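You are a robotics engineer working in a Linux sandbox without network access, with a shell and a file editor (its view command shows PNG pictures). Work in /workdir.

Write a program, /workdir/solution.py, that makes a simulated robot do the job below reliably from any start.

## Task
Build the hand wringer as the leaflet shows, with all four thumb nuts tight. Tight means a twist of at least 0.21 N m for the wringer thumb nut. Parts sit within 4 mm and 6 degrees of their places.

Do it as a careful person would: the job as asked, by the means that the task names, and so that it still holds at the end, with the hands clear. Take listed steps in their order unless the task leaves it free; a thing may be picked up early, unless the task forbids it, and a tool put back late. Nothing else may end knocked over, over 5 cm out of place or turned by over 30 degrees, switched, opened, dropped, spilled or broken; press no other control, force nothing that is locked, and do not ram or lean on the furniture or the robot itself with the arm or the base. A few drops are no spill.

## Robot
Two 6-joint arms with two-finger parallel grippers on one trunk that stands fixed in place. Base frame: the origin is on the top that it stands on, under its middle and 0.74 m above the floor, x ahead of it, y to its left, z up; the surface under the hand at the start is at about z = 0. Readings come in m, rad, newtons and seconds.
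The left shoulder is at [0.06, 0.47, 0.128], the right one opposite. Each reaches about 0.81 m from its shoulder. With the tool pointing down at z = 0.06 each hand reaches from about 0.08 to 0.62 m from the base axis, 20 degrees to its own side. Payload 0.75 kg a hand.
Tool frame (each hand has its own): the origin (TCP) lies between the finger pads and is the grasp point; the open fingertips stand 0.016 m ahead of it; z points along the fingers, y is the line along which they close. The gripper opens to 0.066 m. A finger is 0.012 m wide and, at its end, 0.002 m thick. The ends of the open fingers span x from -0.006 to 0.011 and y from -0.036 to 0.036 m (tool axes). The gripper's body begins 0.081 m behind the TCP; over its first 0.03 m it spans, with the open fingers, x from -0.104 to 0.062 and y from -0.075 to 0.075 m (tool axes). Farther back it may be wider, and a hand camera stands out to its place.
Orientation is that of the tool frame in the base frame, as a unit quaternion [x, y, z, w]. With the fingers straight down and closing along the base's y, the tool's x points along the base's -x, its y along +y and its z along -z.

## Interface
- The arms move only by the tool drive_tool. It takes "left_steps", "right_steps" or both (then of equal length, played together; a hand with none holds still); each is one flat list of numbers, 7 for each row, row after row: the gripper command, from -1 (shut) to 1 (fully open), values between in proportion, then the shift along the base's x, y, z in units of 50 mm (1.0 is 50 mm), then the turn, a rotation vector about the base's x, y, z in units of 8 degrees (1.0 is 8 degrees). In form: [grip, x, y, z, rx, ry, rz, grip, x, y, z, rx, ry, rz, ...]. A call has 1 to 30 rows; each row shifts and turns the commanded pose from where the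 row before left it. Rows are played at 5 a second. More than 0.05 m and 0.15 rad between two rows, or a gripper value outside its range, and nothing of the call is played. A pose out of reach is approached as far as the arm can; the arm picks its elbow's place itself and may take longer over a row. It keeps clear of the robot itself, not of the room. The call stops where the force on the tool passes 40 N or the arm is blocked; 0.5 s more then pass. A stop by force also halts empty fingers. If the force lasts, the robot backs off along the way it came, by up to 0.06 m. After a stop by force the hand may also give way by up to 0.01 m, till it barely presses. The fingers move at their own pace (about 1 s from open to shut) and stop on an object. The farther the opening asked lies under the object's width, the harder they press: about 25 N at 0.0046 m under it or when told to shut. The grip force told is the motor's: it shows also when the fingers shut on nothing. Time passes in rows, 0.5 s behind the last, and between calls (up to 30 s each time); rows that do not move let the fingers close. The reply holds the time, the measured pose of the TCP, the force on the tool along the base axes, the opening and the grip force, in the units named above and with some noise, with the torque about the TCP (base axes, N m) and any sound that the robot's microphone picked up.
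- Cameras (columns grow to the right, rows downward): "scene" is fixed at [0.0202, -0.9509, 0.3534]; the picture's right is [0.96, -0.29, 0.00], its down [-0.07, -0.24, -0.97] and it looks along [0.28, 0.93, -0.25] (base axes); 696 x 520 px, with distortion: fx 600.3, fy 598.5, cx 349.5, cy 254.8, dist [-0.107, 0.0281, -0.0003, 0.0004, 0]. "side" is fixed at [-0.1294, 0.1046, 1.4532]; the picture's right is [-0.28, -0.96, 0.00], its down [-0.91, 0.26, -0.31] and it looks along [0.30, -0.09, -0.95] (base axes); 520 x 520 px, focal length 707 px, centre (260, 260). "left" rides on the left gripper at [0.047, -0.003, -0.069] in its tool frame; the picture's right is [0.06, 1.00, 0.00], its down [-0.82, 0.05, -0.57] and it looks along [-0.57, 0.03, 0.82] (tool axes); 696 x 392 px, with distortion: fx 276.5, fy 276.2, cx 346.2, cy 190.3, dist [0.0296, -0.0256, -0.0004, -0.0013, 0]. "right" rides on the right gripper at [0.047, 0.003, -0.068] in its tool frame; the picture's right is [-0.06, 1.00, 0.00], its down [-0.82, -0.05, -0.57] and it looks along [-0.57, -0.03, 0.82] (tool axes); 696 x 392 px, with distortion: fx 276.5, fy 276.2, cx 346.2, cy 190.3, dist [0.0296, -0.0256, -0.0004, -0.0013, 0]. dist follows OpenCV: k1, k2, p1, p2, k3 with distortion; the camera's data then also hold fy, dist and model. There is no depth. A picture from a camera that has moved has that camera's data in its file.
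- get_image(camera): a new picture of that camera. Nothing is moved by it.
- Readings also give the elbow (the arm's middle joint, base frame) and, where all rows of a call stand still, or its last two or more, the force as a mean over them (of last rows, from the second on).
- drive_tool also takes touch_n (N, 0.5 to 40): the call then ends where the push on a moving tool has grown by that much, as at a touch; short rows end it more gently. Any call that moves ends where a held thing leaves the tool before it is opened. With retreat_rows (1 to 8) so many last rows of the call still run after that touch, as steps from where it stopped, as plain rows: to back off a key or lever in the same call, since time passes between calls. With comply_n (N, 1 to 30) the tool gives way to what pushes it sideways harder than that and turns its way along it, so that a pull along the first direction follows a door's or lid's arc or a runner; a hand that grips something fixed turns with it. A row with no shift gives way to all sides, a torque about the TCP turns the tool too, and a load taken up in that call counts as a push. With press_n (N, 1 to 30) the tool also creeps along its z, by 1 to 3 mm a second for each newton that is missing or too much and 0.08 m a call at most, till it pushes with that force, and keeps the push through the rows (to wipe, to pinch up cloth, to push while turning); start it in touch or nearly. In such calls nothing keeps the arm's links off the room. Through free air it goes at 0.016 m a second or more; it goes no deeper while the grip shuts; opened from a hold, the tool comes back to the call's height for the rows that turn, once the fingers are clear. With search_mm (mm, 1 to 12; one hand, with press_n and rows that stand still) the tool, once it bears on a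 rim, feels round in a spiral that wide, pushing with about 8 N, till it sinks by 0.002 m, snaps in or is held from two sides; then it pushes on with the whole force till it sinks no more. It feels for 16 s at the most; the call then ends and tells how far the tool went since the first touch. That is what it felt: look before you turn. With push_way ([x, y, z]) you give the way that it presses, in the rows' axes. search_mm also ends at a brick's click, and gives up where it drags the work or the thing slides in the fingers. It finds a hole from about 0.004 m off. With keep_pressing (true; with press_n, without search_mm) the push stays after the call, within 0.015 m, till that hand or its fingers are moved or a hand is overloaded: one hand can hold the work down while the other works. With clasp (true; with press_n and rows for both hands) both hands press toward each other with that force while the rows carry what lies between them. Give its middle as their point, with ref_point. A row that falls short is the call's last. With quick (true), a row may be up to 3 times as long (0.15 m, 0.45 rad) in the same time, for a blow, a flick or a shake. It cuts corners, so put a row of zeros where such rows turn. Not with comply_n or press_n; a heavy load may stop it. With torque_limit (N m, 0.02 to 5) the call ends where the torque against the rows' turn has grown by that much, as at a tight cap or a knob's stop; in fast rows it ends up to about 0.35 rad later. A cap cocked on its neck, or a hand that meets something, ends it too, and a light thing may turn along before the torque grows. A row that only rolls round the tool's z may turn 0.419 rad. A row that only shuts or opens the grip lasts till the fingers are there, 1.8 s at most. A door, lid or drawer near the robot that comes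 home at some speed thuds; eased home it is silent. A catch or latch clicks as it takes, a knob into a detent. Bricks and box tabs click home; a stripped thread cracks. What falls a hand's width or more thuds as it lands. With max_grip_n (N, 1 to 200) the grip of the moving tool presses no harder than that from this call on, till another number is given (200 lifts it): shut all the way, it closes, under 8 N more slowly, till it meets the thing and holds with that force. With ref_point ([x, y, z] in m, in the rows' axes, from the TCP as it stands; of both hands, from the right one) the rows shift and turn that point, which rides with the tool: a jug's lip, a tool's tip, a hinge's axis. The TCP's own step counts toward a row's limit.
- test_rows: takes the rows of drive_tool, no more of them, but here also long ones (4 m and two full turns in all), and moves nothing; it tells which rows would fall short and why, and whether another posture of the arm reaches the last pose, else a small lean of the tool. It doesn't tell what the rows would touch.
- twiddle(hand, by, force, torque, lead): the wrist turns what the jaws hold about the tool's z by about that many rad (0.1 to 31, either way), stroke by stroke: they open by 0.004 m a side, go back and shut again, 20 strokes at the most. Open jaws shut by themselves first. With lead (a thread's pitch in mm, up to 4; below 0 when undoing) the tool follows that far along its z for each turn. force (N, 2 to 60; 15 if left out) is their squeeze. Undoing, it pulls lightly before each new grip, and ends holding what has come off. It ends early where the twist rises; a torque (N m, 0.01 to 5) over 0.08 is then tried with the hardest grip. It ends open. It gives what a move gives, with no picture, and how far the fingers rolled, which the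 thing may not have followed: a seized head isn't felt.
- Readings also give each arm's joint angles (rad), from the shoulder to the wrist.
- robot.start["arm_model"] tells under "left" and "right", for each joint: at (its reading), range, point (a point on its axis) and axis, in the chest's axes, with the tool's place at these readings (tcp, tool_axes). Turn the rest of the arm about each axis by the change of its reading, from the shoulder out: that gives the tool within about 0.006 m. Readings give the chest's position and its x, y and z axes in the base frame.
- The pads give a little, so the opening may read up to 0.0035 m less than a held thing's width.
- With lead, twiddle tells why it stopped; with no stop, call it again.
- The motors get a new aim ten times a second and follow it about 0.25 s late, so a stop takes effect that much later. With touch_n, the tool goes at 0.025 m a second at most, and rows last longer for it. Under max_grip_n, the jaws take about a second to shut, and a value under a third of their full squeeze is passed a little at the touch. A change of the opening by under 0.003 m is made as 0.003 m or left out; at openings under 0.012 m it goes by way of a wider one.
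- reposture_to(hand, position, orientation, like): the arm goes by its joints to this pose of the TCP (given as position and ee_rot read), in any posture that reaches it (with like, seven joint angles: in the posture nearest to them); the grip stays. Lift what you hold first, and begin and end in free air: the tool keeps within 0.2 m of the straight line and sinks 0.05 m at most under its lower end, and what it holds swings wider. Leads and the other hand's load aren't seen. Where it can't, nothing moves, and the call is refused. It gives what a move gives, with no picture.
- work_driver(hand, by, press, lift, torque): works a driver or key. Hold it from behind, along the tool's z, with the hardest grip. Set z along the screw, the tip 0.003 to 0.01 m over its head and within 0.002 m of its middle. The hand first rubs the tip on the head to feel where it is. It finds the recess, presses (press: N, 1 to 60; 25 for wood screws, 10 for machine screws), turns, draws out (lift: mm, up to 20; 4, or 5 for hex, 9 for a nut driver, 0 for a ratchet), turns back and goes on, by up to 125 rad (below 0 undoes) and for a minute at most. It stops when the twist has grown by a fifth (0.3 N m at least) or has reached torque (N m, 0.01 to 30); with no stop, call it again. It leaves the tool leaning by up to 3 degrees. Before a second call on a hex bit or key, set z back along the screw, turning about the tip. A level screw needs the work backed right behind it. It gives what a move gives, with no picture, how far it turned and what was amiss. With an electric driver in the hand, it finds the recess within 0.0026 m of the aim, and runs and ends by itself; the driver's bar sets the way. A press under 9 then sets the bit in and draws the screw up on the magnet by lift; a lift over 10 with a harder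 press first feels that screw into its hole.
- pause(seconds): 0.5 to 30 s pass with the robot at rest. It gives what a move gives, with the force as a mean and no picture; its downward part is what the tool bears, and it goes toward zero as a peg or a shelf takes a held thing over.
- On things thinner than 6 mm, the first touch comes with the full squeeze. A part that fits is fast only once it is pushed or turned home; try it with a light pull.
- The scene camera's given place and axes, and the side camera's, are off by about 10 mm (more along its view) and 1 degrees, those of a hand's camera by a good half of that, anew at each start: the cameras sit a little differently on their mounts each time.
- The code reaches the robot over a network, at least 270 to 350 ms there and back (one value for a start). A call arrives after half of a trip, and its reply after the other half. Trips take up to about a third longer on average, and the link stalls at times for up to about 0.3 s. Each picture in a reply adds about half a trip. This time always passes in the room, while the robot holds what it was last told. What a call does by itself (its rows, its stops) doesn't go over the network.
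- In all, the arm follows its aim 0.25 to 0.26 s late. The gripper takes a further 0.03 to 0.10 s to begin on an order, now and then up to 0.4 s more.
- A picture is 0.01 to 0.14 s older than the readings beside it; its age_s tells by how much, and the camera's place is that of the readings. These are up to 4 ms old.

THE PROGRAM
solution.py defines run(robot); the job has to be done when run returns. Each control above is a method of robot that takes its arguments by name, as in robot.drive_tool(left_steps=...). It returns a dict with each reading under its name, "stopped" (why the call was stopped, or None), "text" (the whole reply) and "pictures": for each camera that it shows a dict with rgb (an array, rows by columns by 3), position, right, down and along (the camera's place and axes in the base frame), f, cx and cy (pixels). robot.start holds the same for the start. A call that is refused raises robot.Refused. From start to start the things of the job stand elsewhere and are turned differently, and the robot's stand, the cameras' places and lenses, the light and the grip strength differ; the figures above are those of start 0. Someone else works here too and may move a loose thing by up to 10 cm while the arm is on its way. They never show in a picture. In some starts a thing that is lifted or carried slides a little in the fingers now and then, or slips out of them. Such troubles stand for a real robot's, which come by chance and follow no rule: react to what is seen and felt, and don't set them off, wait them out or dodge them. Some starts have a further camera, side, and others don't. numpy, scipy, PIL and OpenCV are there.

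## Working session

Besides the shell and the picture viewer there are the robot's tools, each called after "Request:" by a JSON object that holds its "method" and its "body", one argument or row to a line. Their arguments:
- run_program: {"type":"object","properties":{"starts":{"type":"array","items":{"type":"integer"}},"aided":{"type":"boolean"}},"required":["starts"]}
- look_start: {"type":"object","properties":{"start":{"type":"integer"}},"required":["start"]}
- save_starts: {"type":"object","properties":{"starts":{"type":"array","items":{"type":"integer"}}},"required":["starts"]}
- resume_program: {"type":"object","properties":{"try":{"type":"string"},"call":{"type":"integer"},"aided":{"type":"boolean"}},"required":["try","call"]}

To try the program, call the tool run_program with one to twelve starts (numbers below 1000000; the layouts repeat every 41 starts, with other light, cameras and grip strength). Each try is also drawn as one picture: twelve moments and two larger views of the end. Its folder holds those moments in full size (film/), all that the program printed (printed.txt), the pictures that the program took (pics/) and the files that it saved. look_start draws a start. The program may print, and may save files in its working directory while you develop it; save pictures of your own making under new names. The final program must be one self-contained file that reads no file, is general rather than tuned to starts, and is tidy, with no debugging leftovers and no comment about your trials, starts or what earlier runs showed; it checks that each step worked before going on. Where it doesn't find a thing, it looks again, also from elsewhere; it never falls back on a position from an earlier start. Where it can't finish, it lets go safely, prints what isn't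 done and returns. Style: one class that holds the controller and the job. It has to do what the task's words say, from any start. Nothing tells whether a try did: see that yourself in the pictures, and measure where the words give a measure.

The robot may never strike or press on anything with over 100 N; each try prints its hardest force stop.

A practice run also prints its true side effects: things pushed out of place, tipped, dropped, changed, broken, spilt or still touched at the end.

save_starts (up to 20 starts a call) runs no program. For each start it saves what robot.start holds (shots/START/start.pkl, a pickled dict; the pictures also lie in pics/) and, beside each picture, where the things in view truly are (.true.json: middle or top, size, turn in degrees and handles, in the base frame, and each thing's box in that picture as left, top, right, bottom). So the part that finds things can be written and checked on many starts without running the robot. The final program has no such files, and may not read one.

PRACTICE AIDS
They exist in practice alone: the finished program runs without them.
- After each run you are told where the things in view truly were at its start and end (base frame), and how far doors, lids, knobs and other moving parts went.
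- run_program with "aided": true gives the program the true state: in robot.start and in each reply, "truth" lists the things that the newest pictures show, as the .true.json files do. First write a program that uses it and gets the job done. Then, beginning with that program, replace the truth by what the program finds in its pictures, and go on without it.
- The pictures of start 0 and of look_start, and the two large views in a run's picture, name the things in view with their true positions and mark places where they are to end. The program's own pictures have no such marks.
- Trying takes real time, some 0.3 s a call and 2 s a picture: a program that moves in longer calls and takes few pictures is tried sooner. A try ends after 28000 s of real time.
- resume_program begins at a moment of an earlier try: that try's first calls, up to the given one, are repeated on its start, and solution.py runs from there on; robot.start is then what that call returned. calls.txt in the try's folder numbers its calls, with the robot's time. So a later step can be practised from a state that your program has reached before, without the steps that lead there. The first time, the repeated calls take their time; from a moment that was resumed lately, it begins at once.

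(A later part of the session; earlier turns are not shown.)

```bash
cd /workdir; cat src/h_parts.py src/k_find.py
```

```text
# ---------------------------------------------------------------- the wringer and its parts (mm)
# The station's frame lies on the mat under the middle of the wringer's base: x to the rear, y along the rollers.

ROD_X, ROD_Y, ROD_TOP = 28.0, 98.4, 166.4
ROD_PLACES = [(x, y) for y in (ROD_Y, -ROD_Y) for x in (ROD_X, -ROD_X)]
PLATE_TOP, PEDESTAL_TOP = 14.6, 55.8
NUT_LOOSE, NUT_TIGHT, NUT_ABOVE_BAR = 162.0, 154.3, 163.0
CRADLE_SEAT = 36 * MM
PAD = np.array([3, 0, 9]) * MM
FULL_OPENING = 66 * MM


def bearing_block(y, bottom, top, lower_notch, upper_notch):
    return [(-40, -5.8, y - 10, y + 10, bottom, top), (5.8, 40, y - 10, y + 10, bottom, top),
            (-5.8, 5.8, y - 10, y + 10, bottom + lower_notch, top - upper_notch)]


def bores(places, levels, radius=4.6):
    return [((x, y, level), radius) for x, y in places for level in levels]


STATION = make_shape(
    [(-60, 60, -121.3, 121.3, 0, PLATE_TOP), (-63.8, -60, -50.2, 50.2, 5.5, PLATE_TOP),
     (-47.3, -44.9, -59.8, 59.8, PLATE_TOP, 17.2), (44.9, 47.3, -59.8, 59.8, PLATE_TOP, 17.2),
     *bearing_block(ROD_Y, PLATE_TOP, PEDESTAL_TOP, 0, 5.6), *bearing_block(-ROD_Y, PLATE_TOP, PEDESTAL_TOP, 0, 5.6)],
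    [((x, y, (PEDESTAL_TOP + 165) / 2), 2, 3.9, 165 - PEDESTAL_TOP) for x, y in ROD_PLACES],
    rings=bores(ROD_PLACES, [145.3], 3.9) + bores(ROD_PLACES, [ROD_TOP], 2.95), spacing=5)
MAT = make_shape([(-235, 100, -430, 430, -9, 0)], spacing=10)
FIXTURES = make_shape([(x - 17, x + 17, y - 7, y + 7, 0, 44) for x in (-180, -100) for y in (194, 386)],
                      [((-100, -200 - 55 * k, 4), 2, 4, 8) for k in range(4)], spacing=4)
LEAFLET = make_shape([(0, 5, -215, 215, 0, 310)], spacing=30)
LEAFLET_POSE = frame((0.105, 0, -MAT_TOP), turn(Y * np.radians(29.5)))
ROBOT_FEET = make_shape([], [((0, 0, 250), 2, 60, 500)] + [((60, y, z), 2, radius, length) for y in (470, -470)
                                                           for z, radius, length in ((70, 90, 140), (110, 112, 100))], spacing=30)
WALLS = make_shape([(0, 700, 660, 665, 0, 500), (0, 700, -665, -660, 0, 500), (700, 705, -660, 660, 0, 500)], spacing=50)
UNSEEN_CLUTTER = make_shape([(150, 700, -600, 600, 185, 195), (580, 590, -600, 600, 195, 330)], spacing=50)

FINGER = [(-3, 11.5, 0, 4, 10, 16), (-6, 12.5, 0, 7.5, 3, 10), (-9, 14, 0, 12, -7, 3), (-14, 17, 1, 18, -20, -7),
          (-21, 22, 3, 23, -36, -20), (-27, 27, 4, 27, -79, -36)]
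PALM = make_shape([(-23, 23, -76, 76, -102, -79), (23, 64, -14, 14, -102, -80), (40, 64, -14, 14, -80, -66),
                   (-104, -60, -22, 22, -135, -104), (-112, -23, -22, 22, -150, -114), (-35, 35, -35, 35, -220, -102)], spacing=50)
FOREARM = make_shape([], [((0, 0, -140), 2, 40, 340)], spacing=50)


@cache
def fingers_at(width_mm):
    return make_shape([(x0, x1, *sorted((side * (y0 + width_mm / 2), side * (y1 + width_mm / 2))), z0, z1)
                       for x0, x1, y0, y1, z0, z1 in FINGER for side in (-1, 1)], spacing=50)


def spins(axis, count, flip=None):
    """Turns about an axis in equal steps; with flip, each also after a half turn about that second axis."""
    turns = [turn(axis * 2 * np.pi * k / count) for k in range(count)]
    return frame(axes=np.array(turns + ([] if flip is None else [each @ turn(flip * np.pi) for each in turns])))


def grasps_about(closing, approach, width, points, pitches, shallower=(0,), cost=0.0):
    """Grasps across a width: pads on one of the points (or short of it), the approach pitched about the closing line."""
    found = []
    for point, pitch, short, side in product(np.array(points, float), pitches, shallower, (1, -1)):
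        z = turn(closing * np.radians(pitch)) @ approach
        axes = np.c_[np.cross(side * closing, z), side * closing, z]
        found.append(Record(pose=frame((point - short * z) * MM - axes @ PAD, axes), width=width * MM,
                            cost=cost + 0.1 * short + np.linalg.norm(point - points[0]) / 40))
    return found


def distinct(rotations, symmetries):
    """Those rotations of a part that differ by more than one of its symmetries."""
    kept = []
    for each in rotations:
        if not kept or np.einsum('aij,bij->ab', np.array(kept), each @ symmetries[:, :3, :3]).max() < 2.97:
            kept.append(each)
    return np.array(kept)


def make_kind(name, shape, colour, symmetries, grasps, places, way_in, squeeze=200, rests=(Z,), leans=(), mass=0.03,
              mark=None, usual=None, ledge=0, squash=0.0):
    """A kind of part. Its rests and leans are directions in it that may point up; its way in leads to its places.

    Its ledge is how deep it goes in between the pedestals, and its squash the share by which the fingers flatten it."""
    def turned(ups, step):
        return distinct([yawed(yaw) @ (swing(up, Z) if up @ Z > -0.9 else turn(X * np.pi))
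                         for up in ups for yaw in range(0, 360, step)], symmetries)

    return Record(name=name, shape=shape, colour=colour, symmetries=symmetries, grasps=grasps, squeeze=squeeze, mass=mass,
                  places=frame(np.array(places) * MM), way_in=np.array(way_in) * MM, rests=turned(rests, 30),
                  attitudes=turned(rests + leans, 15 if radius_of(shape) > 0.03 else 30), mark=mark, usual=usual,
                  rest_ups=np.concatenate([symmetries[:, :3, :3] @ up for up in rests]),
                  is_large=radius_of(shape) > 0.06, ledge=ledge * MM, squash=squash,
                  spin=unit(rotvec_of(symmetries[1])) if len(symmetries) > 4 else None)


def over_rods(bottom):
    return [(0, 0, ROD_TOP - bottom + 18), (0, 0, ROD_TOP - bottom + 6)]


NEAR_UPRIGHT = (0, 7.5, -7.5, 15, -15, 22.5, -22.5, 30, -30, 37.5, -37.5, 45, -45)
ALL_ROUND = NEAR_UPRIGHT + tuple(range(60, 301, 15))
ROLLER = [((0, 0, 0), 1, 19.9, 138.6), ((0, 0, 0), 1, 9, 174)]
WHEEL = ((0, -132, 0), 1, 28.5, 12)
BLOCK_BORES = [(-ROD_X, 0), (ROD_X, 0)]

PAN = make_kind(
    'drip pan',
    make_shape([(-41.6, 41.6, -85.1, 85.1, -8.5, -7), (-41.6, -40.2, -85.1, 85.1, -7, 6.9), (40.2, 41.6, -85.1, 85.1, -7, 6.9),
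                (-40.2, 40.2, -85.1, -83.7, -7, 6.9), (-40.2, 40.2, 83.7, 85.1, -7, 6.9)],
               [((x, 0, 6.9), 1, 1.6, 168) for x in (-40.9, 40.9)] + [((0, y, 6.9), 0, 1.6, 81) for y in (-84.4, 84.4)], spacing=4),
    'white', spins(Z, 2), grasps_about(X, -Z, 3, [(41, y, 4.5) for y in (0, 8, -8, 16, -16, 24, -24)], np.arange(-24, 25, 4)),
    [(-0.8, 0, PLATE_TOP + 8.5)], [(-105, 0, 58), (0, 0, 58), (0, 0, 51)], ledge=PEDESTAL_TOP - PLATE_TOP)
DRIVE_ROLLER = make_kind(
    'drive roller', make_shape([], ROLLER + [((0, -10, 0), 1, 5, 244), WHEEL], spacing=4),
    'cream and red', spins(Y, 24), grasps_about(X, -Z, 40, [(0, -26, -2)], NEAR_UPRIGHT),
    [(0, 0, 55.2)], [(0, 0, 132), (0, 0, 17)], ledge=7.5, mark=(make_shape([], [WHEEL]), 'red'), usual=(-0.1, 0.29, 0.04))
TALL_BLOCK = make_kind(
    'tall bearing block', make_shape(bearing_block(0, -20.3, 20.3, 5.5, 5.5), [], bores(BLOCK_BORES, (-20.3, 20.3))),
    'tan', spins(Z, 2, X),
    grasps_about(Y, -Z, 20, [(0, 0, 0), (14, 0, 0), (-14, 0, 0)], NEAR_UPRIGHT + (60, -60, 75, -75, 90), (4, 8, 12))
    + grasps_about(Y, -Z, 20, [(30, 0, 8), (-30, 0, 8)], (0, 15, -15, 30, -30, 45, -45, 60, -60), (0, 5), 0.9)
    + grasps_about(Z, -Y, 41, [(15, 0, 0), (-15, 0, 0)], NEAR_UPRIGHT + (60, -60, 75, -75, 90), (0, 4), 0.5),
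    [(0, y, 76.3) for y in (ROD_Y, -ROD_Y)], over_rods(PEDESTAL_TOP), rests=(Z, X, Y))
PRESSURE_ROLLER = make_kind(
    'pressure roller', make_shape([], ROLLER + [((0, 0, 0), 1, 5, 224)], spacing=4),
    'cream', spins(Y, 24, Z), grasps_about(X, -Z, 40, [(0, 0, -2)], NEAR_UPRIGHT),
    [(0, 0, 96.3)], [(0, 0, 91), (0, 0, 17)], ledge=7.5, usual=(-0.18, 0.29, 0.04))
SHORT_BLOCK = make_kind(
    'short bearing block', make_shape(bearing_block(0, -9.8, 9.8, 5.4, 0), [], bores(BLOCK_BORES, (-9.8, 9.8))),
    'brown', spins(Z, 2),
    grasps_about(Y, -Z, 20, [(0, 0, 0), (14, 0, 0), (-14, 0, 0)], ALL_ROUND, (1, 4, 7))
    + grasps_about(Y, -Z, 20, [(30, 0, 0), (-30, 0, 0)], (0, 15, -15, 30, -30, 45, -45, 60, -60), (1, 4), 0.9)
    + grasps_about(Z, -Y, 20, [(15, 0, 0), (-15, 0, 0)], range(0, 360, 15), (1, 4), 0.5),
    [(0, y, 106.8) for y in (ROD_Y, -ROD_Y)], over_rods(96.8), rests=(Z, X, Y, -Z))
BUFFER = make_kind(
    'rubber buffer', make_shape([], [((0, 0, 0), 2, 8.9, 17.6), ((0, 0, 0), 2, 4.6, 19.6)], bores([(0, 0)], (-9.8, 9.8)), spacing=2),
    'red', spins(Z, 24, X), grasps_about(Y, -Z, 18, [(0, 0, 0)], NEAR_UPRIGHT + (60, -60, 75, -75, 90), (1, 3, 5)),
    [(x, y, 126.8) for x, y in ROD_PLACES], over_rods(116.8), squeeze=5.0, squash=0.055, rests=(Z, X), leans=(unit(X + 1.5 * Z),))
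YOKE = make_kind(
    'yoke', make_shape([(-40, 40, 85.6, 111, -9.7, -0.3), (-40, 40, -111, -85.6, -9.7, -0.3), (-14.8, 14.8, -85.6, 85.6, -9.2, 9.2)], [],
                       bores(ROD_PLACES, (-9.7, -0.3)), spacing=4),
    'green', spins(Z, 2), grasps_about(X, -Z, 30, [(0, 0, 0), (0, 12, 0), (0, -12, 0)], NEAR_UPRIGHT, (1, 4)),
    [(0, 0, 146.8)], over_rods(136.8))
NUT = make_kind(
    'thumb nut', make_shape([], [((0, 0, 2), 2, 13.5, 11), ((0, 0, -5.5), 2, 8, 4)],
                            bores([(0, 0)], (-7.5, 7.5), 4.25), spacing=2),
    'brass', spins(Z, 24), grasps_about(Y, -Z, 27.5, [(0, 0, 2)], ALL_ROUND, (0, 2, 4)),
    [(x, y, NUT_LOOSE) for x, y in ROD_PLACES], over_rods(NUT_LOOSE - 7.5), rests=(Z, X, -Z),
    leans=(unit(X + 2 * Z), unit(X + 0.8 * Z)))
LEAFLET_ORDER = (PAN, DRIVE_ROLLER, TALL_BLOCK, PRESSURE_ROLLER, SHORT_BLOCK, BUFFER, YOKE, NUT)


# ---------------------------------------------------------------- finding things in pictures

SURE, DOUBTFUL = 0.64, 0.5


def tints_of(rgb):
    """Redness, yellowness and lightness, as logarithms."""
    red, green, blue = np.moveaxis(np.log(rgb + 6), -1, 0)
    return np.stack([red - green, green - blue, green], -1)


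def mat_tints(views, station):
    grid = carry(station, [(x, y, 0) for x in np.arange(-0.22, 0.09, 0.01) for y in np.arange(-0.4, 0.4, 0.01)])
    seen = [(view, project(view, grid)) for view in views]
    return np.median(np.concatenate([tints_of(sample(view.rgb, pixels[falls_on(view.usable, pixels)]))
                                     for view, pixels in seen]), axis=0)


def likeness_of(view, colour):
    """How much each pixel looks like one of the parts' colours, judged against the mat as this camera shows it."""
    if not hasattr(view, 'colours'):
        red, yellow, light = np.moveaxis(tints_of(view.rgb) - view.arm.mat.astype(np.float32), -1, 0)
        scarlet, brass = ramp(red - 0.3 * yellow, 0.3, 0.5), ramp(yellow - red, 0.16, 0.34)
        shade = cv2.blur(np.dstack([light * view.usable, view.usable]), (int(view.focal[0] * 0.4),) * 2)
        bright = ramp(light - shade[..., 0] / (shade[..., 1] + 1e-3), 0.03, 0.25)
        brown = ramp(red - 0.6 * yellow, 0.05, 0.11) * (1 - scarlet)
        glaring = ramp(view.rgb[..., 0], 222, 238) * ramp(red, -0.04, 0)
        view.colours = {'red': scarlet, 'brown': brown, 'green': ramp(-red, 0.15, 0.3),
                        'brass': np.maximum(brass, ramp(view.rgb[..., 1], 238, 250)) * ramp(red, -0.3, -0.15),
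                        'tan': np.maximum(ramp(red, 0.04, 0.11), glaring) * (1 - scarlet) * (1 - brass) * (1 - 0.8 * brown),
                        'cream': bright * ramp(-red, -0.09, -0.04) * ramp(red, -0.2, -0.13),
                        'white': ramp(-yellow, 0.02, 0.08) * ramp(light, -0.9, -0.3)}
        view.colours['cream and red'] = np.maximum(view.colours['cream'], scarlet)
    return view.colours[colour] * view.usable


def search_station(view, pose, reach):
    likeness = likeness_of(view, 'green')
    for slide, yaws in ((reach, (-10, -5, 0, 5, 10)), (0.02, (-2, 0, 2))):
        pose, score = max((match_shape(view, STATION, frame(pose[:3, 3], yawed(yaw) @ pose[:3, :3]), likeness, slide)
                           for yaw in yaws), key=lambda each: each[1])
    return pose, score


def fit_station(view, pose, covers=()):
    """The best of several fits, since the base's many parallel edges can catch a single one."""
    belief, scatter = firmness(20, 4), np.random.default_rng(0).normal(0, [4 * MM] * 3 + [0.02] * 3, (6, 6))
    best = max((fit_pose(view, STATION, pose, belief, covers, reach) for reach in (5, 16)), key=lambda fit: fit.support)
    for step in scatter:
        best = max(best, fit_pose(view, STATION, nudged(best.pose, step), belief, covers, 8), key=lambda fit: fit.support)
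    return best


def fit_standing(view, shape, pose, covers):
    """The fit of a shape that has slid about on the mat, from many starts round a pose and round the best match of colour."""
    steps = [np.r_[x, y, 0, 0, 0, np.radians(yaw)] for x, y, yaw in product(*[np.arange(-6, 7) * 4 * MM] * 2, np.arange(-9, 10, 1.5))]
    starts = [start for rough in (pose, search_station(view, pose, 0.1)[0])
              for start in likeliest(view, shape, np.array([nudged(rough, step) for step in steps]), rough, covers, 3)]
    return max((fit_pose(view, shape, start, firmness((6, 6, 1.5), (0.25, 0.25, 2)), covers, 8) for start in starts),
               key=lambda fit: fit.support)


def grounded(station, shape, pose):
    """The pose raised or lowered till the shape rests on the table, the mat or the rollers' cradles."""
    x, y, z = carry(inverse(station) @ pose, probes_of(shape)).T
    floor = np.where((x > MAT.low[0]) & (x < MAT.high[0]) & (abs(y) < MAT.high[1]), 0, -MAT_TOP)
    floor[(abs(abs(x + 0.14) - 0.04) < 0.015) & (abs(abs(y - 0.29) - 0.096) < 0.003)] = CRADLE_SEAT
    return shifted(pose, Z * (floor - z).max())


def covers_of(view, things, pose, radius):
    """Those things that may hide something of this size at this pose."""
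    def spread(centre, size):
        return np.degrees(np.arcsin(min(1, size / np.linalg.norm(centre - eye))))

    eye, found = view.pose[:3, 3], []
    for each in things:
        centre, size = carry(each.pose, (each.shape.low + each.shape.high) / 2), radius_of(each.shape)
        if angle_between(centre - eye, pose[:3, 3] - eye) < spread(centre, size) + spread(pose[:3, 3], radius):
            found.append(each)
    return found


def rated(view, kind, fit):
    """The fit with a rating of how well edges and colour bear it out."""
    def likeness_within(shape, colour):
        inner = (silhouette(view, shape, fit.pose) > 0) & view.usable
        outer = (cv2.dilate(inner.view(np.uint8), np.ones((7, 7))) > inner) & view.usable
        return [likeness_of(view, colour)[area].sum() / max(area.sum(), 20) for area in (inner, outer)]

    within, around = likeness_within(kind.shape, kind.colour)
    marked = min(within, likeness_within(*kind.mark)[0]) if kind.mark else within
    fit.rating = (fit.support + 0.15 * (within - around)) * min(1, 2.5 * marked) * min(1, 0.45 + fit.share)
    return fit


def fit_lying(view, kind, station, pose, covers, reach=6):
    """Fits a part that rests on the ground; it counts as level unless a slight slant fits clearly better."""
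    for width in (reach, 3.5):
        fit = fit_pose(view, kind.shape, pose, firmness((15, 15, 1.5), (12, 12, 20)), covers, width,
                       grounded(station, kind.shape, pose))
        pose = fit.pose
    ups = kind.rest_ups @ pose[:3, :3].T
    up = ups[ups[:, 2].argmax()]
    if angle_between(up, Z) < 10:
        pose = grounded(station, kind.shape, frame(pose[:3, 3], swing(up, Z) @ pose[:3, :3]))
        level = fit_pose(view, kind.shape, pose, firmness((15, 15, 1), (0.15, 0.15, 20)), covers, 5)
        fit = level if level.support > fit.support - 0.06 else fit
    return rated(view, kind, fit)


def search_part(view, kind, station, spot, reach, things):
    """The best fit of a kind of part within reach of a spot, however it lies.

    Beside the mat, where the wood has the colour of some parts, the edges alone get a second go."""
    def matches(picture, poses, slide, trust):
        likeness = trust * likeness_of(picture, kind.colour)
        found = [match_shape(picture, kind.shape, grounded(station, kind.shape, pose), likeness, slide) for pose in poses]
        return [pose for pose, _ in sorted(found, key=lambda each: -each[1])]

    radius, rough, fits = radius_of(kind.shape), view, []
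    while radius * rough.focal[0] > 45 * np.linalg.norm(spot - view.pose[:3, 3]):
        rough = halved(rough)
    covers, place = covers_of(view, things, frame(spot), radius + reach), carry(inverse(station), spot)
    is_well_on_mat = np.all((place > MAT.low + radius)[:2] & (place < MAT.high - radius)[:2])
    for trust in (1, 0):
        for pose in matches(rough, frame(spot, kind.attitudes), reach, trust)[:4]:
            pose = matches(view, [frame(pose[:3, 3], yawed(yaw) @ pose[:3, :3]) for yaw in (-5, 0, 5)], 0.008, trust)[0]
            fits.append(fit_lying(view, kind, station, pose, covers))
        best = max(fits, key=lambda fit: fit.rating)
        if best.rating > SURE or is_well_on_mat:
            break
    return best


def rating_in_all(views, kind, station, pose, things):
    """The mean rating of a pose over the views that show the most of it, from nearest by."""
    def shown(view):
        return visible_edges(view, kind.shape, pose).share ** 2 / np.linalg.norm(view.pose[:3, 3] - pose[:3, 3])

    views = sorted(views, key=shown)[-3:]
    fits = [fit_lying(view, kind, station, pose, covers_of(view, things, pose, radius_of(kind.shape)), 4) for view in views]
    return np.average([fit.rating for fit in fits], weights=[(shown(view) * fit.share) ** 2 + 1e-9 for view, fit in zip(views, fits)])


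def hunting_ground(view, kind, station, things, near):
    """Where a view shows the table, free of known things, and how much each spot there hints at a kind of part."""
    small = halved(view)
    ground = point_at_height(small, np.dstack(np.indices(small.usable.shape)[::-1]), 0.02)
    x, y, _ = np.moveaxis(carry(inverse(station), ground), -1, 0)
    distance = np.linalg.norm(ground - view.pose[:3, 3], axis=-1)
    free = small.usable & (x > -0.36) & (x < 0.25) & (abs(y) < 0.58) & (distance < 0.42)
    for each in things:
        free &= cv2.dilate(silhouette(small, each.shape, each.pose), np.ones((5, 5))) == 0
    field = cv2.pyrDown(edge_field(view)) * free[..., None]
    layers = np.dstack([field, np.linalg.norm(field, axis=-1), likeness_of(small, kind.colour) * free])
    size = int(min(radius_of(kind.shape), 0.07) * small.focal[0] / view.pose[2, 3]) | 1
    layers = cv2.blur(cv2.blur(layers, (size, size)), (size, size))
    varied = np.maximum(layers[..., 2] - 0.85 * np.linalg.norm(layers[..., :2], axis=-1), 0)
    favour = 1 - distance + (0 if near is None else 2 * np.exp(-np.sum((ground - near)[..., :2] ** 2, axis=-1) / 0.05 ** 2))
    return Record(view=view, ground=ground, hints=layers[..., 3] * np.sqrt(varied) * favour * free)


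def hunt(views, kind, station, things, count, near=None):
    """Fits of up to so many parts of a kind that the views show besides the known things."""
    grounds, fits = [hunting_ground(view, kind, station, things, near) for view in views], []
    radius = radius_of(kind.shape)
    for attempt in range(2 * count + len(views) + 2):
        best = max(grounds, key=lambda each: each.hints.max())
        if best.hints.max() < 0.04 or sum(fit.rating > SURE for fit in fits) >= count:
            break
        spot = best.ground.reshape(-1, 3)[best.hints.argmax()]
        if attempt < 2 and near is not None and np.linalg.norm(spot - near) < radius:
            fit = search_part(best.view, kind, station, near, 0.02, things)
        else:
            fit = search_part(best.view, kind, station, spot, 0.7 * radius + 0.005, things)
        best.hints *= np.linalg.norm(best.ground - spot, axis=-1) > 0.7 * min(radius, 0.06)
        if fit.rating > DOUBTFUL:
            fit.rating = rating_in_all(views, kind, station, fit.pose, things)
        if fit.rating > DOUBTFUL:
            rivals = [each for each in fits if overlap(kind.shape, fit.pose, each.pose)]
            if all(fit.rating > each.rating for each in rivals):
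                fits = [each for each in fits if all(each is not rival for rival in rivals)] + [fit]
            for each in grounds if fit.rating > SURE else [best]:
                each.hints *= cv2.dilate(silhouette(halved(each.view), kind.shape, fit.pose), np.ones((5, 5))) == 0
    return sorted(fits, key=lambda fit: -fit.rating)[:count]


def overlap(shape, pose, other):
    return np.mean(distance_to(shape, carry(inverse(other) @ pose, probes_of(shape))) < 1 * MM) > 0.1


def aligned(kind, pose, reference):
    """Of the poses that look the same, the one nearest to a reference."""
    variants = pose @ kind.symmetries
    pose = variants[np.einsum('nij,ij->n', variants[:, :3, :3], reference[:3, :3]).argmax()]
    if kind.spin is None:
        return pose
    return frame(pose[:3, 3], swing(reference[:3, :3] @ kind.spin, pose[:3, :3] @ kind.spin) @ reference[:3, :3])


def flattening(view, point, share):
    """A view that shows what lies at a point flattened by a share between the fingers, which close across the picture."""
    scale = 1 - share * np.array([1, -0.15])
    return Record(**{**vars(view), 'focal': view.focal * scale, 'centre': view.centre + (1 - scale) * (project(view, point) - view.centre)})


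def fit_held(view, kind, tool, held, covers):
    """Fits a part in the fingers. The farther it would have slid or swung on the pads, the better it has to fit."""
    radius, pads, believed = radius_of(kind.shape), carry(tool, PAD), tool @ held
    view = flattening(view, believed[:3, 3], kind.squash)
    swings = np.linspace(-0.45, 0.45, 2 * int(max(0.45 * radius / (2 * MM), 4)) + 1)
    steps = np.arange(-5, 6) * 2 * MM
    slides = np.array(list(product([0] if kind.ledge else steps, [0], steps))) @ tool[:3, :3].T
    swung = np.array([frame(pads, turn(tool[:3, 1] * angle)) @ shifted(believed, -pads) for angle in swings])
    starts = likeliest(view, kind.shape, shifted(swung[:, None], slides).reshape(-1, 4, 4), believed, covers, 3)
    near, wide = (firmness((0.1 if kind.ledge else slide, 0.7, slide), np.array([1.5, swing, 1.5]) * min(1, 0.04 / radius), tool[:3, :3])
                  for slide, swing in ((0.5, 1.5), (2.5, 6)))
    fits = [fit_pose(view, kind.shape, believed, near, covers, 5)]
    fits += [fit_pose(view, kind.shape, start, wide, covers, 8) for start in (believed, *starts)]

    def merit(fit):
        slid, swung = gap_between(believed, fit.pose)
        return fit.support - 0.05 * (fit is not fits[0]) - 6 * slid - 0.002 * swung

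    return max(fits, key=merit)
```

```bash
cd /workdir; cat src/c_pic.py src/g_search.py dev.py
```

```text
# ---------------------------------------------------------------- pictures

def make_view(picture):
    """A picture without lens distortion, with the camera's stated pose (x right, y down, z ahead)."""
    focal = np.array([picture['f'], picture.get('fy', picture['f'])])
    centre = np.array([picture['cx'], picture['cy']], float)
    matrix = np.array([[focal[0], 0, centre[0]], [0, focal[1], centre[1]], [0, 0, 1]])
    rgb = np.asarray(picture['rgb'], np.float32)
    size = rgb.shape[1::-1]
    maps = cv2.initUndistortRectifyMap(matrix, np.array(picture.get('dist', [0.0] * 5), float), None, matrix, size,
                                       cv2.CV_32FC1)
    rgb = np.clip(cv2.remap(rgb, *maps, cv2.INTER_CUBIC, borderMode=cv2.BORDER_REPLICATE), 0, 255)
    framed = (maps[0] > 1) & (maps[0] < size[0] - 2) & (maps[1] > 1) & (maps[1] < size[1] - 2)
    u, _, v = np.linalg.svd(np.c_[picture['right'], picture['down'], picture['along']])
    return Record(rgb=cv2.GaussianBlur(rgb, (0, 0), 0.6), focal=focal, centre=centre, framed=framed, usable=framed,
                  pose=frame(picture['position'], u @ v), mount=frame(), width=0)


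def halved(view):
    if not hasattr(view, 'half'):
        view.half = Record(rgb=cv2.pyrDown(view.rgb), focal=view.focal / 2, centre=view.centre / 2, pose=view.pose,
                           usable=view.usable[::2, ::2], arm=view.arm)
    return view.half


def project(view, points):
    seen = carry(inverse(view.pose), points)
    return seen[..., :2] / np.maximum(seen[..., 2:], 1e-3) * view.focal + view.centre


def sight(view, pixels):
    """The directions that the pixels look along."""
    flat = (np.asarray(pixels, float) - view.centre) / view.focal
    return np.concatenate([flat, np.ones(flat.shape[:-1] + (1,))], -1) @ view.pose[:3, :3].T


def point_at_height(view, pixels, height):
    ray = sight(view, pixels)
    return view.pose[:3, 3] + ray * (height - view.pose[2, 3]) / np.minimum(ray[..., 2:], -1e-3)


def sample(image, pixels):
    flat = np.asarray(pixels, np.float32).reshape(-1, 2)
    padded = np.zeros((-(-len(flat) // 256) * 256 or 256, 2), np.float32)
    padded[:len(flat)] = flat
    values = cv2.remap(image, padded.reshape(-1, 256, 2), None, cv2.INTER_LINEAR, borderMode=cv2.BORDER_REPLICATE)
    return values.reshape(len(padded), -1)[:len(flat)].reshape(np.shape(pixels)[:-1] + image.shape[2:])


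def falls_on(mask, pixels):
    column, row = np.round(pixels).astype(int).T
    height, width = mask.shape
    within = (column >= 0) & (column < width) & (row >= 0) & (row < height)
    return within & mask[np.clip(row, 0, height - 1), np.clip(column, 0, width - 1)]


def is_in_sight(view, points):
    """Which points show in the picture: beside the fingers, or between them."""
    seen, pixels = carry(inverse(view.pose), points), project(view, points)
    between = abs(carry(view.mount, seen)[:, 1]) < view.width / 2
    return (seen[:, 2] > 0.02) & (falls_on(view.usable, pixels) | between & falls_on(view.framed, pixels))


def silhouette(view, shape, pose, corner=(0, 0), size=None):
    """Which pixels the shape covers, in a window of the picture."""
    mask = np.zeros(view.usable.shape if size is None else size[::-1], np.uint8)
    for hull in shape.hulls:
        pixels = np.clip(project(view, carry(pose, hull)) - corner, -4000, 4000)
        cv2.fillConvexPoly(mask, cv2.convexHull(np.round(pixels * 8).astype(np.int32)), 1, cv2.LINE_8, 3)
    return mask


def visible_edges(view, shape, pose, covers=()):
    """The edge samples of a shape that show in a view, where other things (with shape and pose) may cover them."""
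    eye = carry(inverse(pose), view.pose[:3, 3])
    points, along = edge_samples(shape, eye)
    facing = ~blocked(shape, points, eye)
    placed = carry(pose, points)
    index = np.flatnonzero(facing & is_in_sight(view, placed))
    for cover in covers:
        back = inverse(cover.pose)
        index = index[~blocked(cover.shape, carry(back, placed[index]), carry(back, view.pose[:3, 3]), 0.7 * MM)]
    pixels = project(view, placed[index])
    run = project(view, carry(pose, points[index] + along[index] * 0.1 * MM)) - pixels
    extent = np.linalg.norm(run, axis=1) * shape.spacing / (0.1 * MM)
    return Record(index=index, points=points[index], pixels=pixels, normals=unit(run)[:, ::-1] * (1, -1),
                  weights=np.clip(extent / 4, 0.05, 1), extent=extent, share=len(index) / max(1, facing.sum()))


def crowds(edges):
    """How many edges of a shape run together at each sample, so that they count as one in the picture."""
    gaps = edges.pixels[:, None].astype(np.float32) - edges.pixels.astype(np.float32)
    across = (gaps * edges.normals[:, None]).sum(-1)
    near = (abs(across) < 1.5) * np.maximum(1 - np.sqrt((gaps ** 2).sum(-1)) / 8, 0) * (edges.normals @ edges.normals.T) ** 2
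    return np.maximum(near @ np.minimum(edges.extent, 8) / 8, 1)


def contrast(change, level):
    """How marked a change of colour is at a given colour; a change of tint counts more than one of shade."""
    level = level + 12
    power = (level ** 2).sum(-1)
    shade = (change * level).sum(-1) / power
    return np.sqrt(shade ** 2 + 2.5 ** 2 * ((change - shade[..., None] * level) ** 2).sum(-1) / power), np.sqrt(power)


def find_edges(view, edges, reach):
    """For each edge sample the three likeliest edges in the picture: their offsets along the normal and strengths."""
    offsets = np.arange(-reach - 1, reach + 1.01, 0.5)
    line = edges.pixels[:, None] + offsets[None, :, None] * edges.normals[:, None]
    aside = edges.normals[:, None, ::-1] * (1.2, -1.2)
    colours = sum(sample(view.rgb, line + k * aside) for k in (-1, 0, 1)) / 3
    strength, level = contrast(colours[:, 2:] - colours[:, :-2], colours[:, 1:-1])
    sharpness = strength * level
    before, here, after, offsets = sharpness[:, :-2], sharpness[:, 1:-1], sharpness[:, 2:], offsets[2:-2]
    peaks = np.where((here > before) & (here >= after), strength[:, 1:-1], 0)
    exact = offsets + 0.25 * (before - after) / np.minimum(before - 2 * here + after, -1e-9)
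    best = np.argsort(-peaks * np.exp(-0.5 * (offsets / reach) ** 2), axis=1)[:, :3]
    strength = np.take_along_axis(peaks, best, 1)
    edges.offsets = np.where(strength > 0, np.take_along_axis(exact, best, 1), 99)
    edges.strengths = strength ** 2 / (strength ** 2 + 0.05 ** 2)
    return edges


def edge_slopes(view, edges, pose, pivot):
    """How each edge sample moves across its edge in the picture as the shape shifts, or turns about a pivot."""
    placed = carry(pose, edges.points)
    seen = carry(inverse(view.pose), placed)
    scaled = edges.normals * view.focal / seen[:, 2:]
    slope = np.c_[scaled, -(scaled * seen[:, :2]).sum(1) / seen[:, 2]] @ view.pose[:3, :3].T
    return np.c_[slope, np.cross(placed - pivot, slope)]


def edge_misfit(view, edges, pose, spread):
    """How far each sample at this pose lies from its likeliest edge, and how much that counts."""
    moved = ((project(view, carry(pose, edges.points)) - edges.pixels) * edges.normals).sum(1)
    gaps = edges.offsets - moved[:, None]
    likely = edges.strengths / (1 + (gaps / spread) ** 2) ** 2
    pick = np.arange(len(gaps)), likely.argmax(1)
    return gaps[pick], likely[pick] * edges.weights


def firmness(shift_mm, turn_degrees, axes=np.eye(3)):
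    """How firmly a pose is believed, from its likely errors along and about the given axes."""
    spread = np.r_[np.broadcast_to(shift_mm, 3) * MM, np.radians(np.broadcast_to(turn_degrees, 3))]
    basis = np.kron(np.eye(2), axes)
    return basis @ np.diag(spread ** -2.0) @ basis.T


def fit_pose(view, shape, pose, belief, covers=(), reach=6, believed=None):
    """Moves a shape till its edges lie on those of the picture, starting within reach pixels of them."""
    believed = pose if believed is None else believed
    stages = [(r, max(0.7, r / 2.5 - 0.2)) for r in (16, 11, 8, 5, 3.5, 2.5, 2) if r <= max(reach, 2.5)]
    for width, spread in stages:
        edges = visible_edges(view, shape, pose, covers)
        if len(edges.index) < 8:
            return Record(pose=pose, firmness=np.zeros((6, 6)), support=0.0, share=0.0)
        find_edges(view, edges, width)
        for _ in range(3):
            (gaps, weights), slopes = edge_misfit(view, edges, pose, spread), edge_slopes(view, edges, pose, pose[:3, 3])
            weighted = slopes.T * weights * 0.5 / spread ** 2
            pose = nudged(pose, np.linalg.solve(weighted @ slopes + belief,
                                                weighted @ gaps + belief @ step_between(pose, believed)))
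    edges.weights = edges.weights / crowds(edges)
    return Record(pose=pose, firmness=weighted @ slopes, share=edges.share,
                  support=edge_misfit(view, edges, pose, 1.5)[1].sum() / edges.weights.sum())


# ---------------------------------------------------------------- searching a picture for a shape

def edge_field(view):
    """How marked an edge runs through each pixel, as a vector at twice the edge's angle."""
    if not hasattr(view, 'field'):
        smooth = cv2.GaussianBlur(view.rgb, (0, 0), 0.8)
        across, down = (cv2.Sobel(smooth, cv2.CV_32F, *order, scale=0.125) for order in ((1, 0), (0, 1)))
        level = contrast(across, smooth)[0], contrast(down, smooth)[0]
        rising, falling = (contrast((across + sign * down) * np.float32(0.5 ** 0.5), smooth)[0] for sign in (1, -1))
        field = np.dstack([level[0] ** 2 - level[1] ** 2, rising ** 2 - falling ** 2])
        field *= (view.usable / (level[0] ** 2 + level[1] ** 2 + 0.035 ** 2))[..., None]
        view.field = cv2.GaussianBlur(field, (0, 0), 1.2)
    return view.field


def match_shape(view, shape, pose, likeness, reach):
    """Slides a shape over the picture by up to reach (m): its best level shift and how well colour and edges agree."""
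    corners = project(view, carry(pose, np.concatenate(shape.hulls)))
    depth = (pose[:3, 3] - view.pose[:3, 3]) @ view.pose[:3, 2]
    slide = int(reach * view.focal[0] / max(depth, 0.05)) + 1
    bounds = np.array(view.usable.shape[::-1])
    corner = np.maximum(corners.min(0) - 5, -slide).astype(int)
    size = np.minimum(corners.max(0) + 6, bounds + slide).astype(int) - corner
    if depth < 0.03 or size.min() < 4:
        return pose, -1.0
    body = silhouette(view, shape, pose, corner, tuple(size))
    rim = cv2.dilate(body, np.ones((7, 7))) - body
    template = np.zeros(body.shape + (3,), np.float32)
    template[..., 0] = body / max(body.sum(), 1) - rim / max(rim.sum(), 1)
    eye = carry(inverse(pose), view.pose[:3, 3])
    points, along = edge_samples(shape, eye)
    facing = ~blocked(shape, points, eye)
    pixels = project(view, carry(pose, points[facing]))
    run = (project(view, carry(pose, points[facing] + along[facing] * 0.1 * MM)) - pixels) @ (1, 1j)
    column, row = np.round(pixels - corner).astype(int).T
    within = (column >= 0) & (column < size[0]) & (row >= 0) & (row < size[1])
    doubled = (-run ** 2 / (abs(run) + 1e-9) / (abs(run).sum() + 1e-9))[within]
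    np.add.at(template, (row[within], column[within]), np.c_[0 * doubled.real, doubled.real, doubled.imag] * 1.5)
    window = np.zeros((size[1] + 2 * slide, size[0] + 2 * slide, 3), np.float32)
    low, high = np.maximum(corner - slide, 0), np.minimum(corner + size + slide, bounds)
    source = np.s_[low[1]:high[1], low[0]:high[0]]
    low, high = low - corner + slide, high - corner + slide
    window[low[1]:high[1], low[0]:high[0]] = np.dstack([likeness[source], edge_field(view)[source]])
    _, score, _, place = cv2.minMaxLoc(cv2.matchTemplate(window, template, cv2.TM_CCORR))
    middle = point_at_height(view, project(view, pose[:3, 3]) + place - slide, pose[2, 3])
    return frame(middle, pose[:3, :3]), score


def likeliest(view, shape, poses, nominal, covers, count):
    """Those of many poses near a nominal one whose edges agree best with the picture, no two of them alike."""
    edges, small = visible_edges(view, shape, nominal, covers), halved(view)
    placed = np.einsum('mij,nj->mni', poses[:, :3, :3], edges.points) + poses[:, None, :3, 3]
    pixels = project(small, placed)
    doubled = (edges.normals @ (1, 1j)) ** 2 * edges.weights
    scores = (sample(edge_field(small), pixels) * np.c_[doubled.real, doubled.imag]).sum((1, 2))
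    found = []
    for _ in range(count if len(edges.points) else 0):
        found.append(scores.argmax())
        scores[np.linalg.norm(pixels - pixels[found[-1]], axis=2).mean(1) < 4] = -np.inf
    return poses[found]


"""dev helpers used from a throw-away solution.py"""
import vis
from vis import *
import time,os,copy,traceback
NAME={k.name:k for k in LEAFLET_ORDER}; NAME['wringer yoke']=YOKE; NAME['wringer thumb nut']=NUT
def log(*a): print(*a,file=open('log.txt','a'))
def mm(v): return (np.asarray(v)*1e3).round(1)
def st6(a,b):
    e=step_between(a,b); return '%s %s'%(mm(e[:3]),np.degrees(e[3:]).round(1))
def loadall(f):
    f=open(f,'rb'); M=[]
    while True:
        try: M.append(pickle.load(f))
        except EOFError: return M
def mark(view,label,name,pose): pickle.dump((view.n,label,name,pose),open('fits.pkl','ab'))
_fh=vis.fit_held
def _fit_held(view,kind,tool,held,*a):
    f=_fh(view,kind,tool,held,*a); d=st6(held,aligned(kind,inverse(tool)@f.pose,held)) if gap_between(held,inverse(tool)@f.pose)[0]>5e-5 else 'same'
    log('  grip v%d%s %.2f share %.2f'%(view.n,view.arm.hand[0],f.support,f.share),d,tru(view,kind,f.pose))
    mark(view,'held %.2f'%f.support,kind.name,view.pose0@inverse(view.pose)@f.pose); return f
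def tru(view,kind,P):
    T=[t for t in view.truth or [] if NAME.get(t['name']) is kind]
    if not T: return ''
    c=carry(P,(kind.shape.low+kind.shape.high)/2); t=min(T,key=lambda t:np.linalg.norm(np.array(t['centre'])-c)); return 'T%s t%d'%(mm(np.array(t['centre'])-c),t['tilt'])
vis.fit_held=_fit_held
class Dev(Wringer):
    n=0; calls=0; mats=None
    def read(self,reply):
        self.last=reply; return super().read(reply) if 'left_position' in reply else reply
    def follow(self,arm,path,trust=.5,**o):
        un=arm.is_unsure
        super().follow(arm,path,trust,**o)
        e=step_between(linkage(arm,path[-1]).tool,arm.read)
        log('     %s t=%.0f #%d n%d err'%(arm.hand[0],self.last['t'],self.calls,len(path)),mm(e[:3]),mm(arm.joints-path[-1]),np.array(self.last[arm.hand+'_force']),'w%.1f'%(arm.width*1e3),'U'*un)
    def drive(self,arm,rows,**o):
        r=super().drive(arm,rows,**o); self.calls+=1
        if r.get('t',0)>self.until: raise RuntimeError('time up')
        t=r.get('text',''); extra=[l for l in t.split('\n') if l.strip() and 'joints allow a turn' not in l and not l.startswith(('stops so far','t:','left_','right_','chest','stopped'))]
        if r['stopped'] or extra: log('  !! #%d'%self.calls,r['stopped'],extra)
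        return r
    def set_opening(self,arm,opening,**o):
        super().set_opening(arm,opening,**o); log('     %s open %.1f -> w%.1f f%.1f'%(arm.hand[0],opening*1e3,arm.width*1e3,self.last[arm.hand+'_finger_force']))
    def snap(self,arm):
        r=self.robot.get_image(camera=arm.hand); self.truth=r.get('truth'); pic=r['pictures'][arm.hand]
        view=make_view(pic); view.arm,view.stated,view.reading,view.width=arm,view.pose,arm.read,arm.width; self.located(view)
        self.n+=1; self.calls+=1; view.n=self.n; log('     view',self.n,'crept',mm(true_tool(arm,view.joints)[:3,3]-self.tool(arm)[:3,3])); arm.joints=view.joints; self.view=view; view.pose0=view.pose; view.truth=self.truth
        pic=dict(pic); pic['rgb']=cv2.imencode('.jpg',pic['rgb'],[1,97,cv2.IMWRITE_JPEG_SAMPLING_FACTOR,cv2.IMWRITE_JPEG_SAMPLING_FACTOR_444])[1]
        pickle.dump(dict(pic=pic,hand=arm.hand,joints=view.joints,width=arm.width,pose=view.pose,tool=true_tool(arm,view.joints),truth=self.truth,station=self.station,mat=arm.mat,n=self.n,
              parts=[(p.kind.name,p.pose,p.is_fitted) for p in self.parts],held=arm.held and (arm.held.part.kind.name,arm.held.pose)),open('view%03d.pkl'%self.n,'wb'))
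        return view
    def examine(self,view,part,reach):
        b=part.pose; ok=super().examine(view,part,reach)
        if reach or not ok or gap_between(b,part.pose)[0]>.004:
            f=rated(view,part.kind,fit_pose(view,part.shape,part.pose,firmness(.01,.01),covers_of(view,self.things(part),part.pose,radius_of(part.shape)),2))
            log('  examine v%d'%view.n,part.kind.name,ok,'%.2f'%f.rating,st6(b,part.pose)); mark(view,'exam %.2f %s'%(f.rating,ok),part.kind.name,part.pose)
        return ok
    def confirm(self,view,part):
        b=part.pose; ok=super().confirm(view,part)
        f=fit_pose(view,part.shape,part.pose,firmness(.01,.01),covers_of(view,self.things(part),part.pose,radius_of(part.shape)),2)
        log('  confirm v%d'%view.n,part.kind.name,ok,'%.2f'%f.support,st6(b,part.pose)); mark(view,'conf %.2f %s'%(f.support,ok),part.kind.name,part.pose); return ok
    def collect(self,views,kind):
        n=len(self.parts); super().collect(views,kind)
        for p in self.parts[n:]: log(' found',p.kind.name,mm(p.pose[:3,3]),'up',p.pose[2,:3].round(2))
    def choose(self,parts,goals):
        t=time.process_time(); p=super().choose(parts,goals)
        if p.cost<np.inf: T=p.part.pose@p.grasp; log(' plan',p.part.kind.name,p.arm.hand,'cost %.2f'%p.cost,mm(p.part.pose[:3,3]),'up',p.part.pose[2,:3].round(2),'lean %.0f'%angle_between(T[:3,2],-Z),'w%.0f'%(p.width*1e3),'cpu %.1f'%(time.process_time()-t))
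        return p
    def is_in_place(self,arm,part):
        ok=super().is_in_place(arm,part); v=self.view
        f=fit_pose(v,part.shape,part.pose,firmness((2,2,1.5),1),[Record(shape=STATION,pose=self.base)]+[e for e in self.fitted() if e is not part],5)
        log('  inplace v%d'%v.n,ok,'%.2f share %.2f'%(f.support,f.share),st6(part.pose,f.pose),tru(v,part.kind,part.pose)); mark(v,'inplace %.2f'%f.support,part.kind.name,v.pose0@inverse(v.pose)@f.pose)
        if not ok: log('NOTE notinplace')
        return ok
    def calibrate_hands(self): super().calibrate_hands(); log(' bias',*[mm(a.bias) for a in self.arms]); self.save('cal')
    def locate_base(self):
        b=self.base; super().locate_base(); log('NOTE base',st6(b,self.base).replace(' ',''))
    def make_room_for(self,part): log('NOTE makeroom',part.kind.name); super().make_room_for(part)
    def places_aside(self,part): log('NOTE aside',part.kind.name.split()[0]); return super().places_aside(part)
    def take_aim(self,arm,hover):
        s=super().take_aim(arm,hover); T=self.tool_for(arm,hover)
        log('  aim v%d'%self.n,st6(hover,s@inverse(self.base)@hover),'lean %.0f'%angle_between(T[:3,2],-Z),'off',mm(self.tool(arm)[:3,3]-T[:3,3])); mark(self.view,'aim','station',s); return s
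    def entry(self,f,arm,target,h,*a):
        log('  entry',st6(shifted(target,h*Z),self.tool(arm)@arm.held.pose))
        ok=f(arm,target,*a); log('  lowered',ok,st6(target,self.tool(arm)@arm.held.pose)); return ok
    def slip_on(self,arm,target,height): return self.entry(super().slip_on,arm,target,height,height)
    def tip_in(self,arm,target,reach): return self.entry(super().tip_in,arm,target,arm.held.part.kind.way_in[-1][2],reach)
    def feel_about(self,arm,pose):
        b=st6(pose,self.tool(arm)@arm.held.pose); super().feel_about(arm,pose); log('  FEEL',b,'->',st6(pose,self.tool(arm)@arm.held.pose))
    def put_down(self,arm,target,way):
        log('  relay to',mm(target[:3,3]),'up',target[2,:3].round(2),'lean %.0f'%angle_between(self.tool_for(arm,target)[:3,2],-Z)); super().put_down(arm,target,way)
    def enter(self,arm,over):
        self.pecks=self.calls; ok=super().enter(arm,over); log('  entered',bool(ok),st6(shifted(over,-(ok or 16*MM)*Z),self.tool(arm)@arm.held.pose),'calls',self.calls-self.pecks); return ok
    def wind(self,arm,stroke,torque,slowness=1):
        r=super().wind(arm,stroke,torque,slowness); a=(heading(linkage(arm,stroke[0]).tool[:3,1])-heading(arm.read[:3,1])+20)%360-20
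        log('  WIND n%d lim %.2f'%(len(stroke),torque),r,'ang %.0f f%.0f'%(a,self.last[arm.hand+'_finger_force']),self.last[arm.hand+'_torque']); return r
    def nut_truth(self,tag,nut):
        log('NOTE',tag); T=[t for t in self.truth or [] if NAME.get(t['name']) in (NUT,YOKE)]
        log('  NT',tag,'t %.0f'%self.last['t'],mm(nut.pose[:3,3]),[(tuple(mm(t['centre']).round().astype(int).tolist()),t.get('yaw')) for t in T])
    def spin_down(self,nut): self.setbacks=0; self.save('spin'); super().spin_down(nut); self.nut_truth('spun',nut)
    def tighten(self,nut): self.setbacks=0; super().tighten(nut); self.nut_truth('tight' if nut.is_tight else 'snug',nut)
    setbacks=0; limit=7; until=9999
    def note(self,e):
        log(' SETBACK',e); self.setbacks+=1
        if not isinstance(e,Setback): log(traceback.format_exc())
        if self.setbacks>=self.limit: raise RuntimeError('too many setbacks')
    def save(self,tag):
        d=dict(calls=self.calls,n=self.n,station=self.station,base=self.base,last_seen=self.last_seen,
               parts=[{**vars(p),'kind':p.kind.name,'shape':None} for p in self.parts],
               arms=[{**vars(a),'held':a.held and ([p is a.held.part for p in self.parts].index(True),a.held.pose,a.held.taken_at)} for a in self.arms])
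        pickle.dump(d,open('state_%s.pkl'%tag,'wb')); log('STATE',tag,'call',self.calls,'t %.0f'%self.last.get('t',0),'cpu %.0f'%time.process_time())
    def install(self,kind,place):
        self.save('%s%d'%(kind.name.split()[0],sum(p.kind is kind and p.is_fitted for p in self.parts))); self.setbacks=0; super().install(kind,place)
def load_state(f,robot=None):
    d=pickle.load(open(f,'rb')); w=Dev.__new__(Dev); w.robot=robot; w.station=d['station']; w.base=d.get('base',w.station); w.last_seen=d['last_seen']; w.n=d['n']; w.calls=d['calls']; w.may_have_shifted=False; w.shunned=[]; w.last={}
    w.parts=[Record(**{**p,'kind':NAME[p['kind']],'shape':NAME[p['kind']].shape,'leeway':p.get('leeway',0),'is_tight':False}) for p in d['parts']]
    w.arms=[Record(**a) for a in d['arms']]
    for a in w.arms:
        a.bias=getattr(a,'bias',np.zeros(3))
        if a.held: p=w.parts[a.held[0]]; a.held=Record(part=p,shape=p.shape,pose=a.held[1],taken_at=a.held[2])
    return w
def loadview(f):
    d=pickle.load(open(f,'rb'))
    if d['pic']['rgb'].ndim<3: d['pic']['rgb']=cv2.imdecode(d['pic']['rgb'],1)
    v=make_view(d['pic']); v.pose=d['pose']; mask_fingers(v,d['tool'],d['width']); v.__dict__.update({k:d[k] for k in d if k not in('pic',)}); v.file=f
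    v.arm=Record(hand=v.hand,mat=d.get('mat')); return v
def world_at(run,n,state=None):
    """a Dev as it stood at view n"""
    run=run if 'start' in run else run.replace('_','_start')
    v=loadview(f'/workdir/runs/{run}/view{n:03d}.pkl'); w=load_state(f'/workdir/runs/{run}/state_cal.pkl')
    w.parts=[Record(kind=NAME[k],shape=NAME[k].shape,pose=P,is_fitted=f,leeway=0,is_tight=False) for k,P,f in v.parts]
    A=w.arms[v.hand=='right']; A.joints=v.joints; A.width=v.width; v.arm=A; v.stated=linkage(A,v.joints).tool@A.stated; w.located(v)
    if v.held:
        k=NAME[v.held[0]]; p=min(w.loose(k),key=lambda p:np.linalg.norm(p.pose[:3,3]-v.tool[:3,3])); A.held=Record(part=p,shape=p.shape,pose=v.held[1])
    return w,A,v
def start_no(robot):
    """layout, and whether it is the very start that was saved"""
    import glob
    def key(s): return np.array(sorted(tuple(t['centre']) for t in s['truth'] if 'roller' in t['name'] or 'yoke' in t['name']))
    for d in glob.glob('/workdir/shots/*/start.pkl'):
        s=pickle.load(open(d,'rb'))
        if np.allclose(s['pictures']['scene']['position'],robot.start['pictures']['scene']['position'],atol=1e-5): return int(d.split('/')[-2])
    return -1
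```

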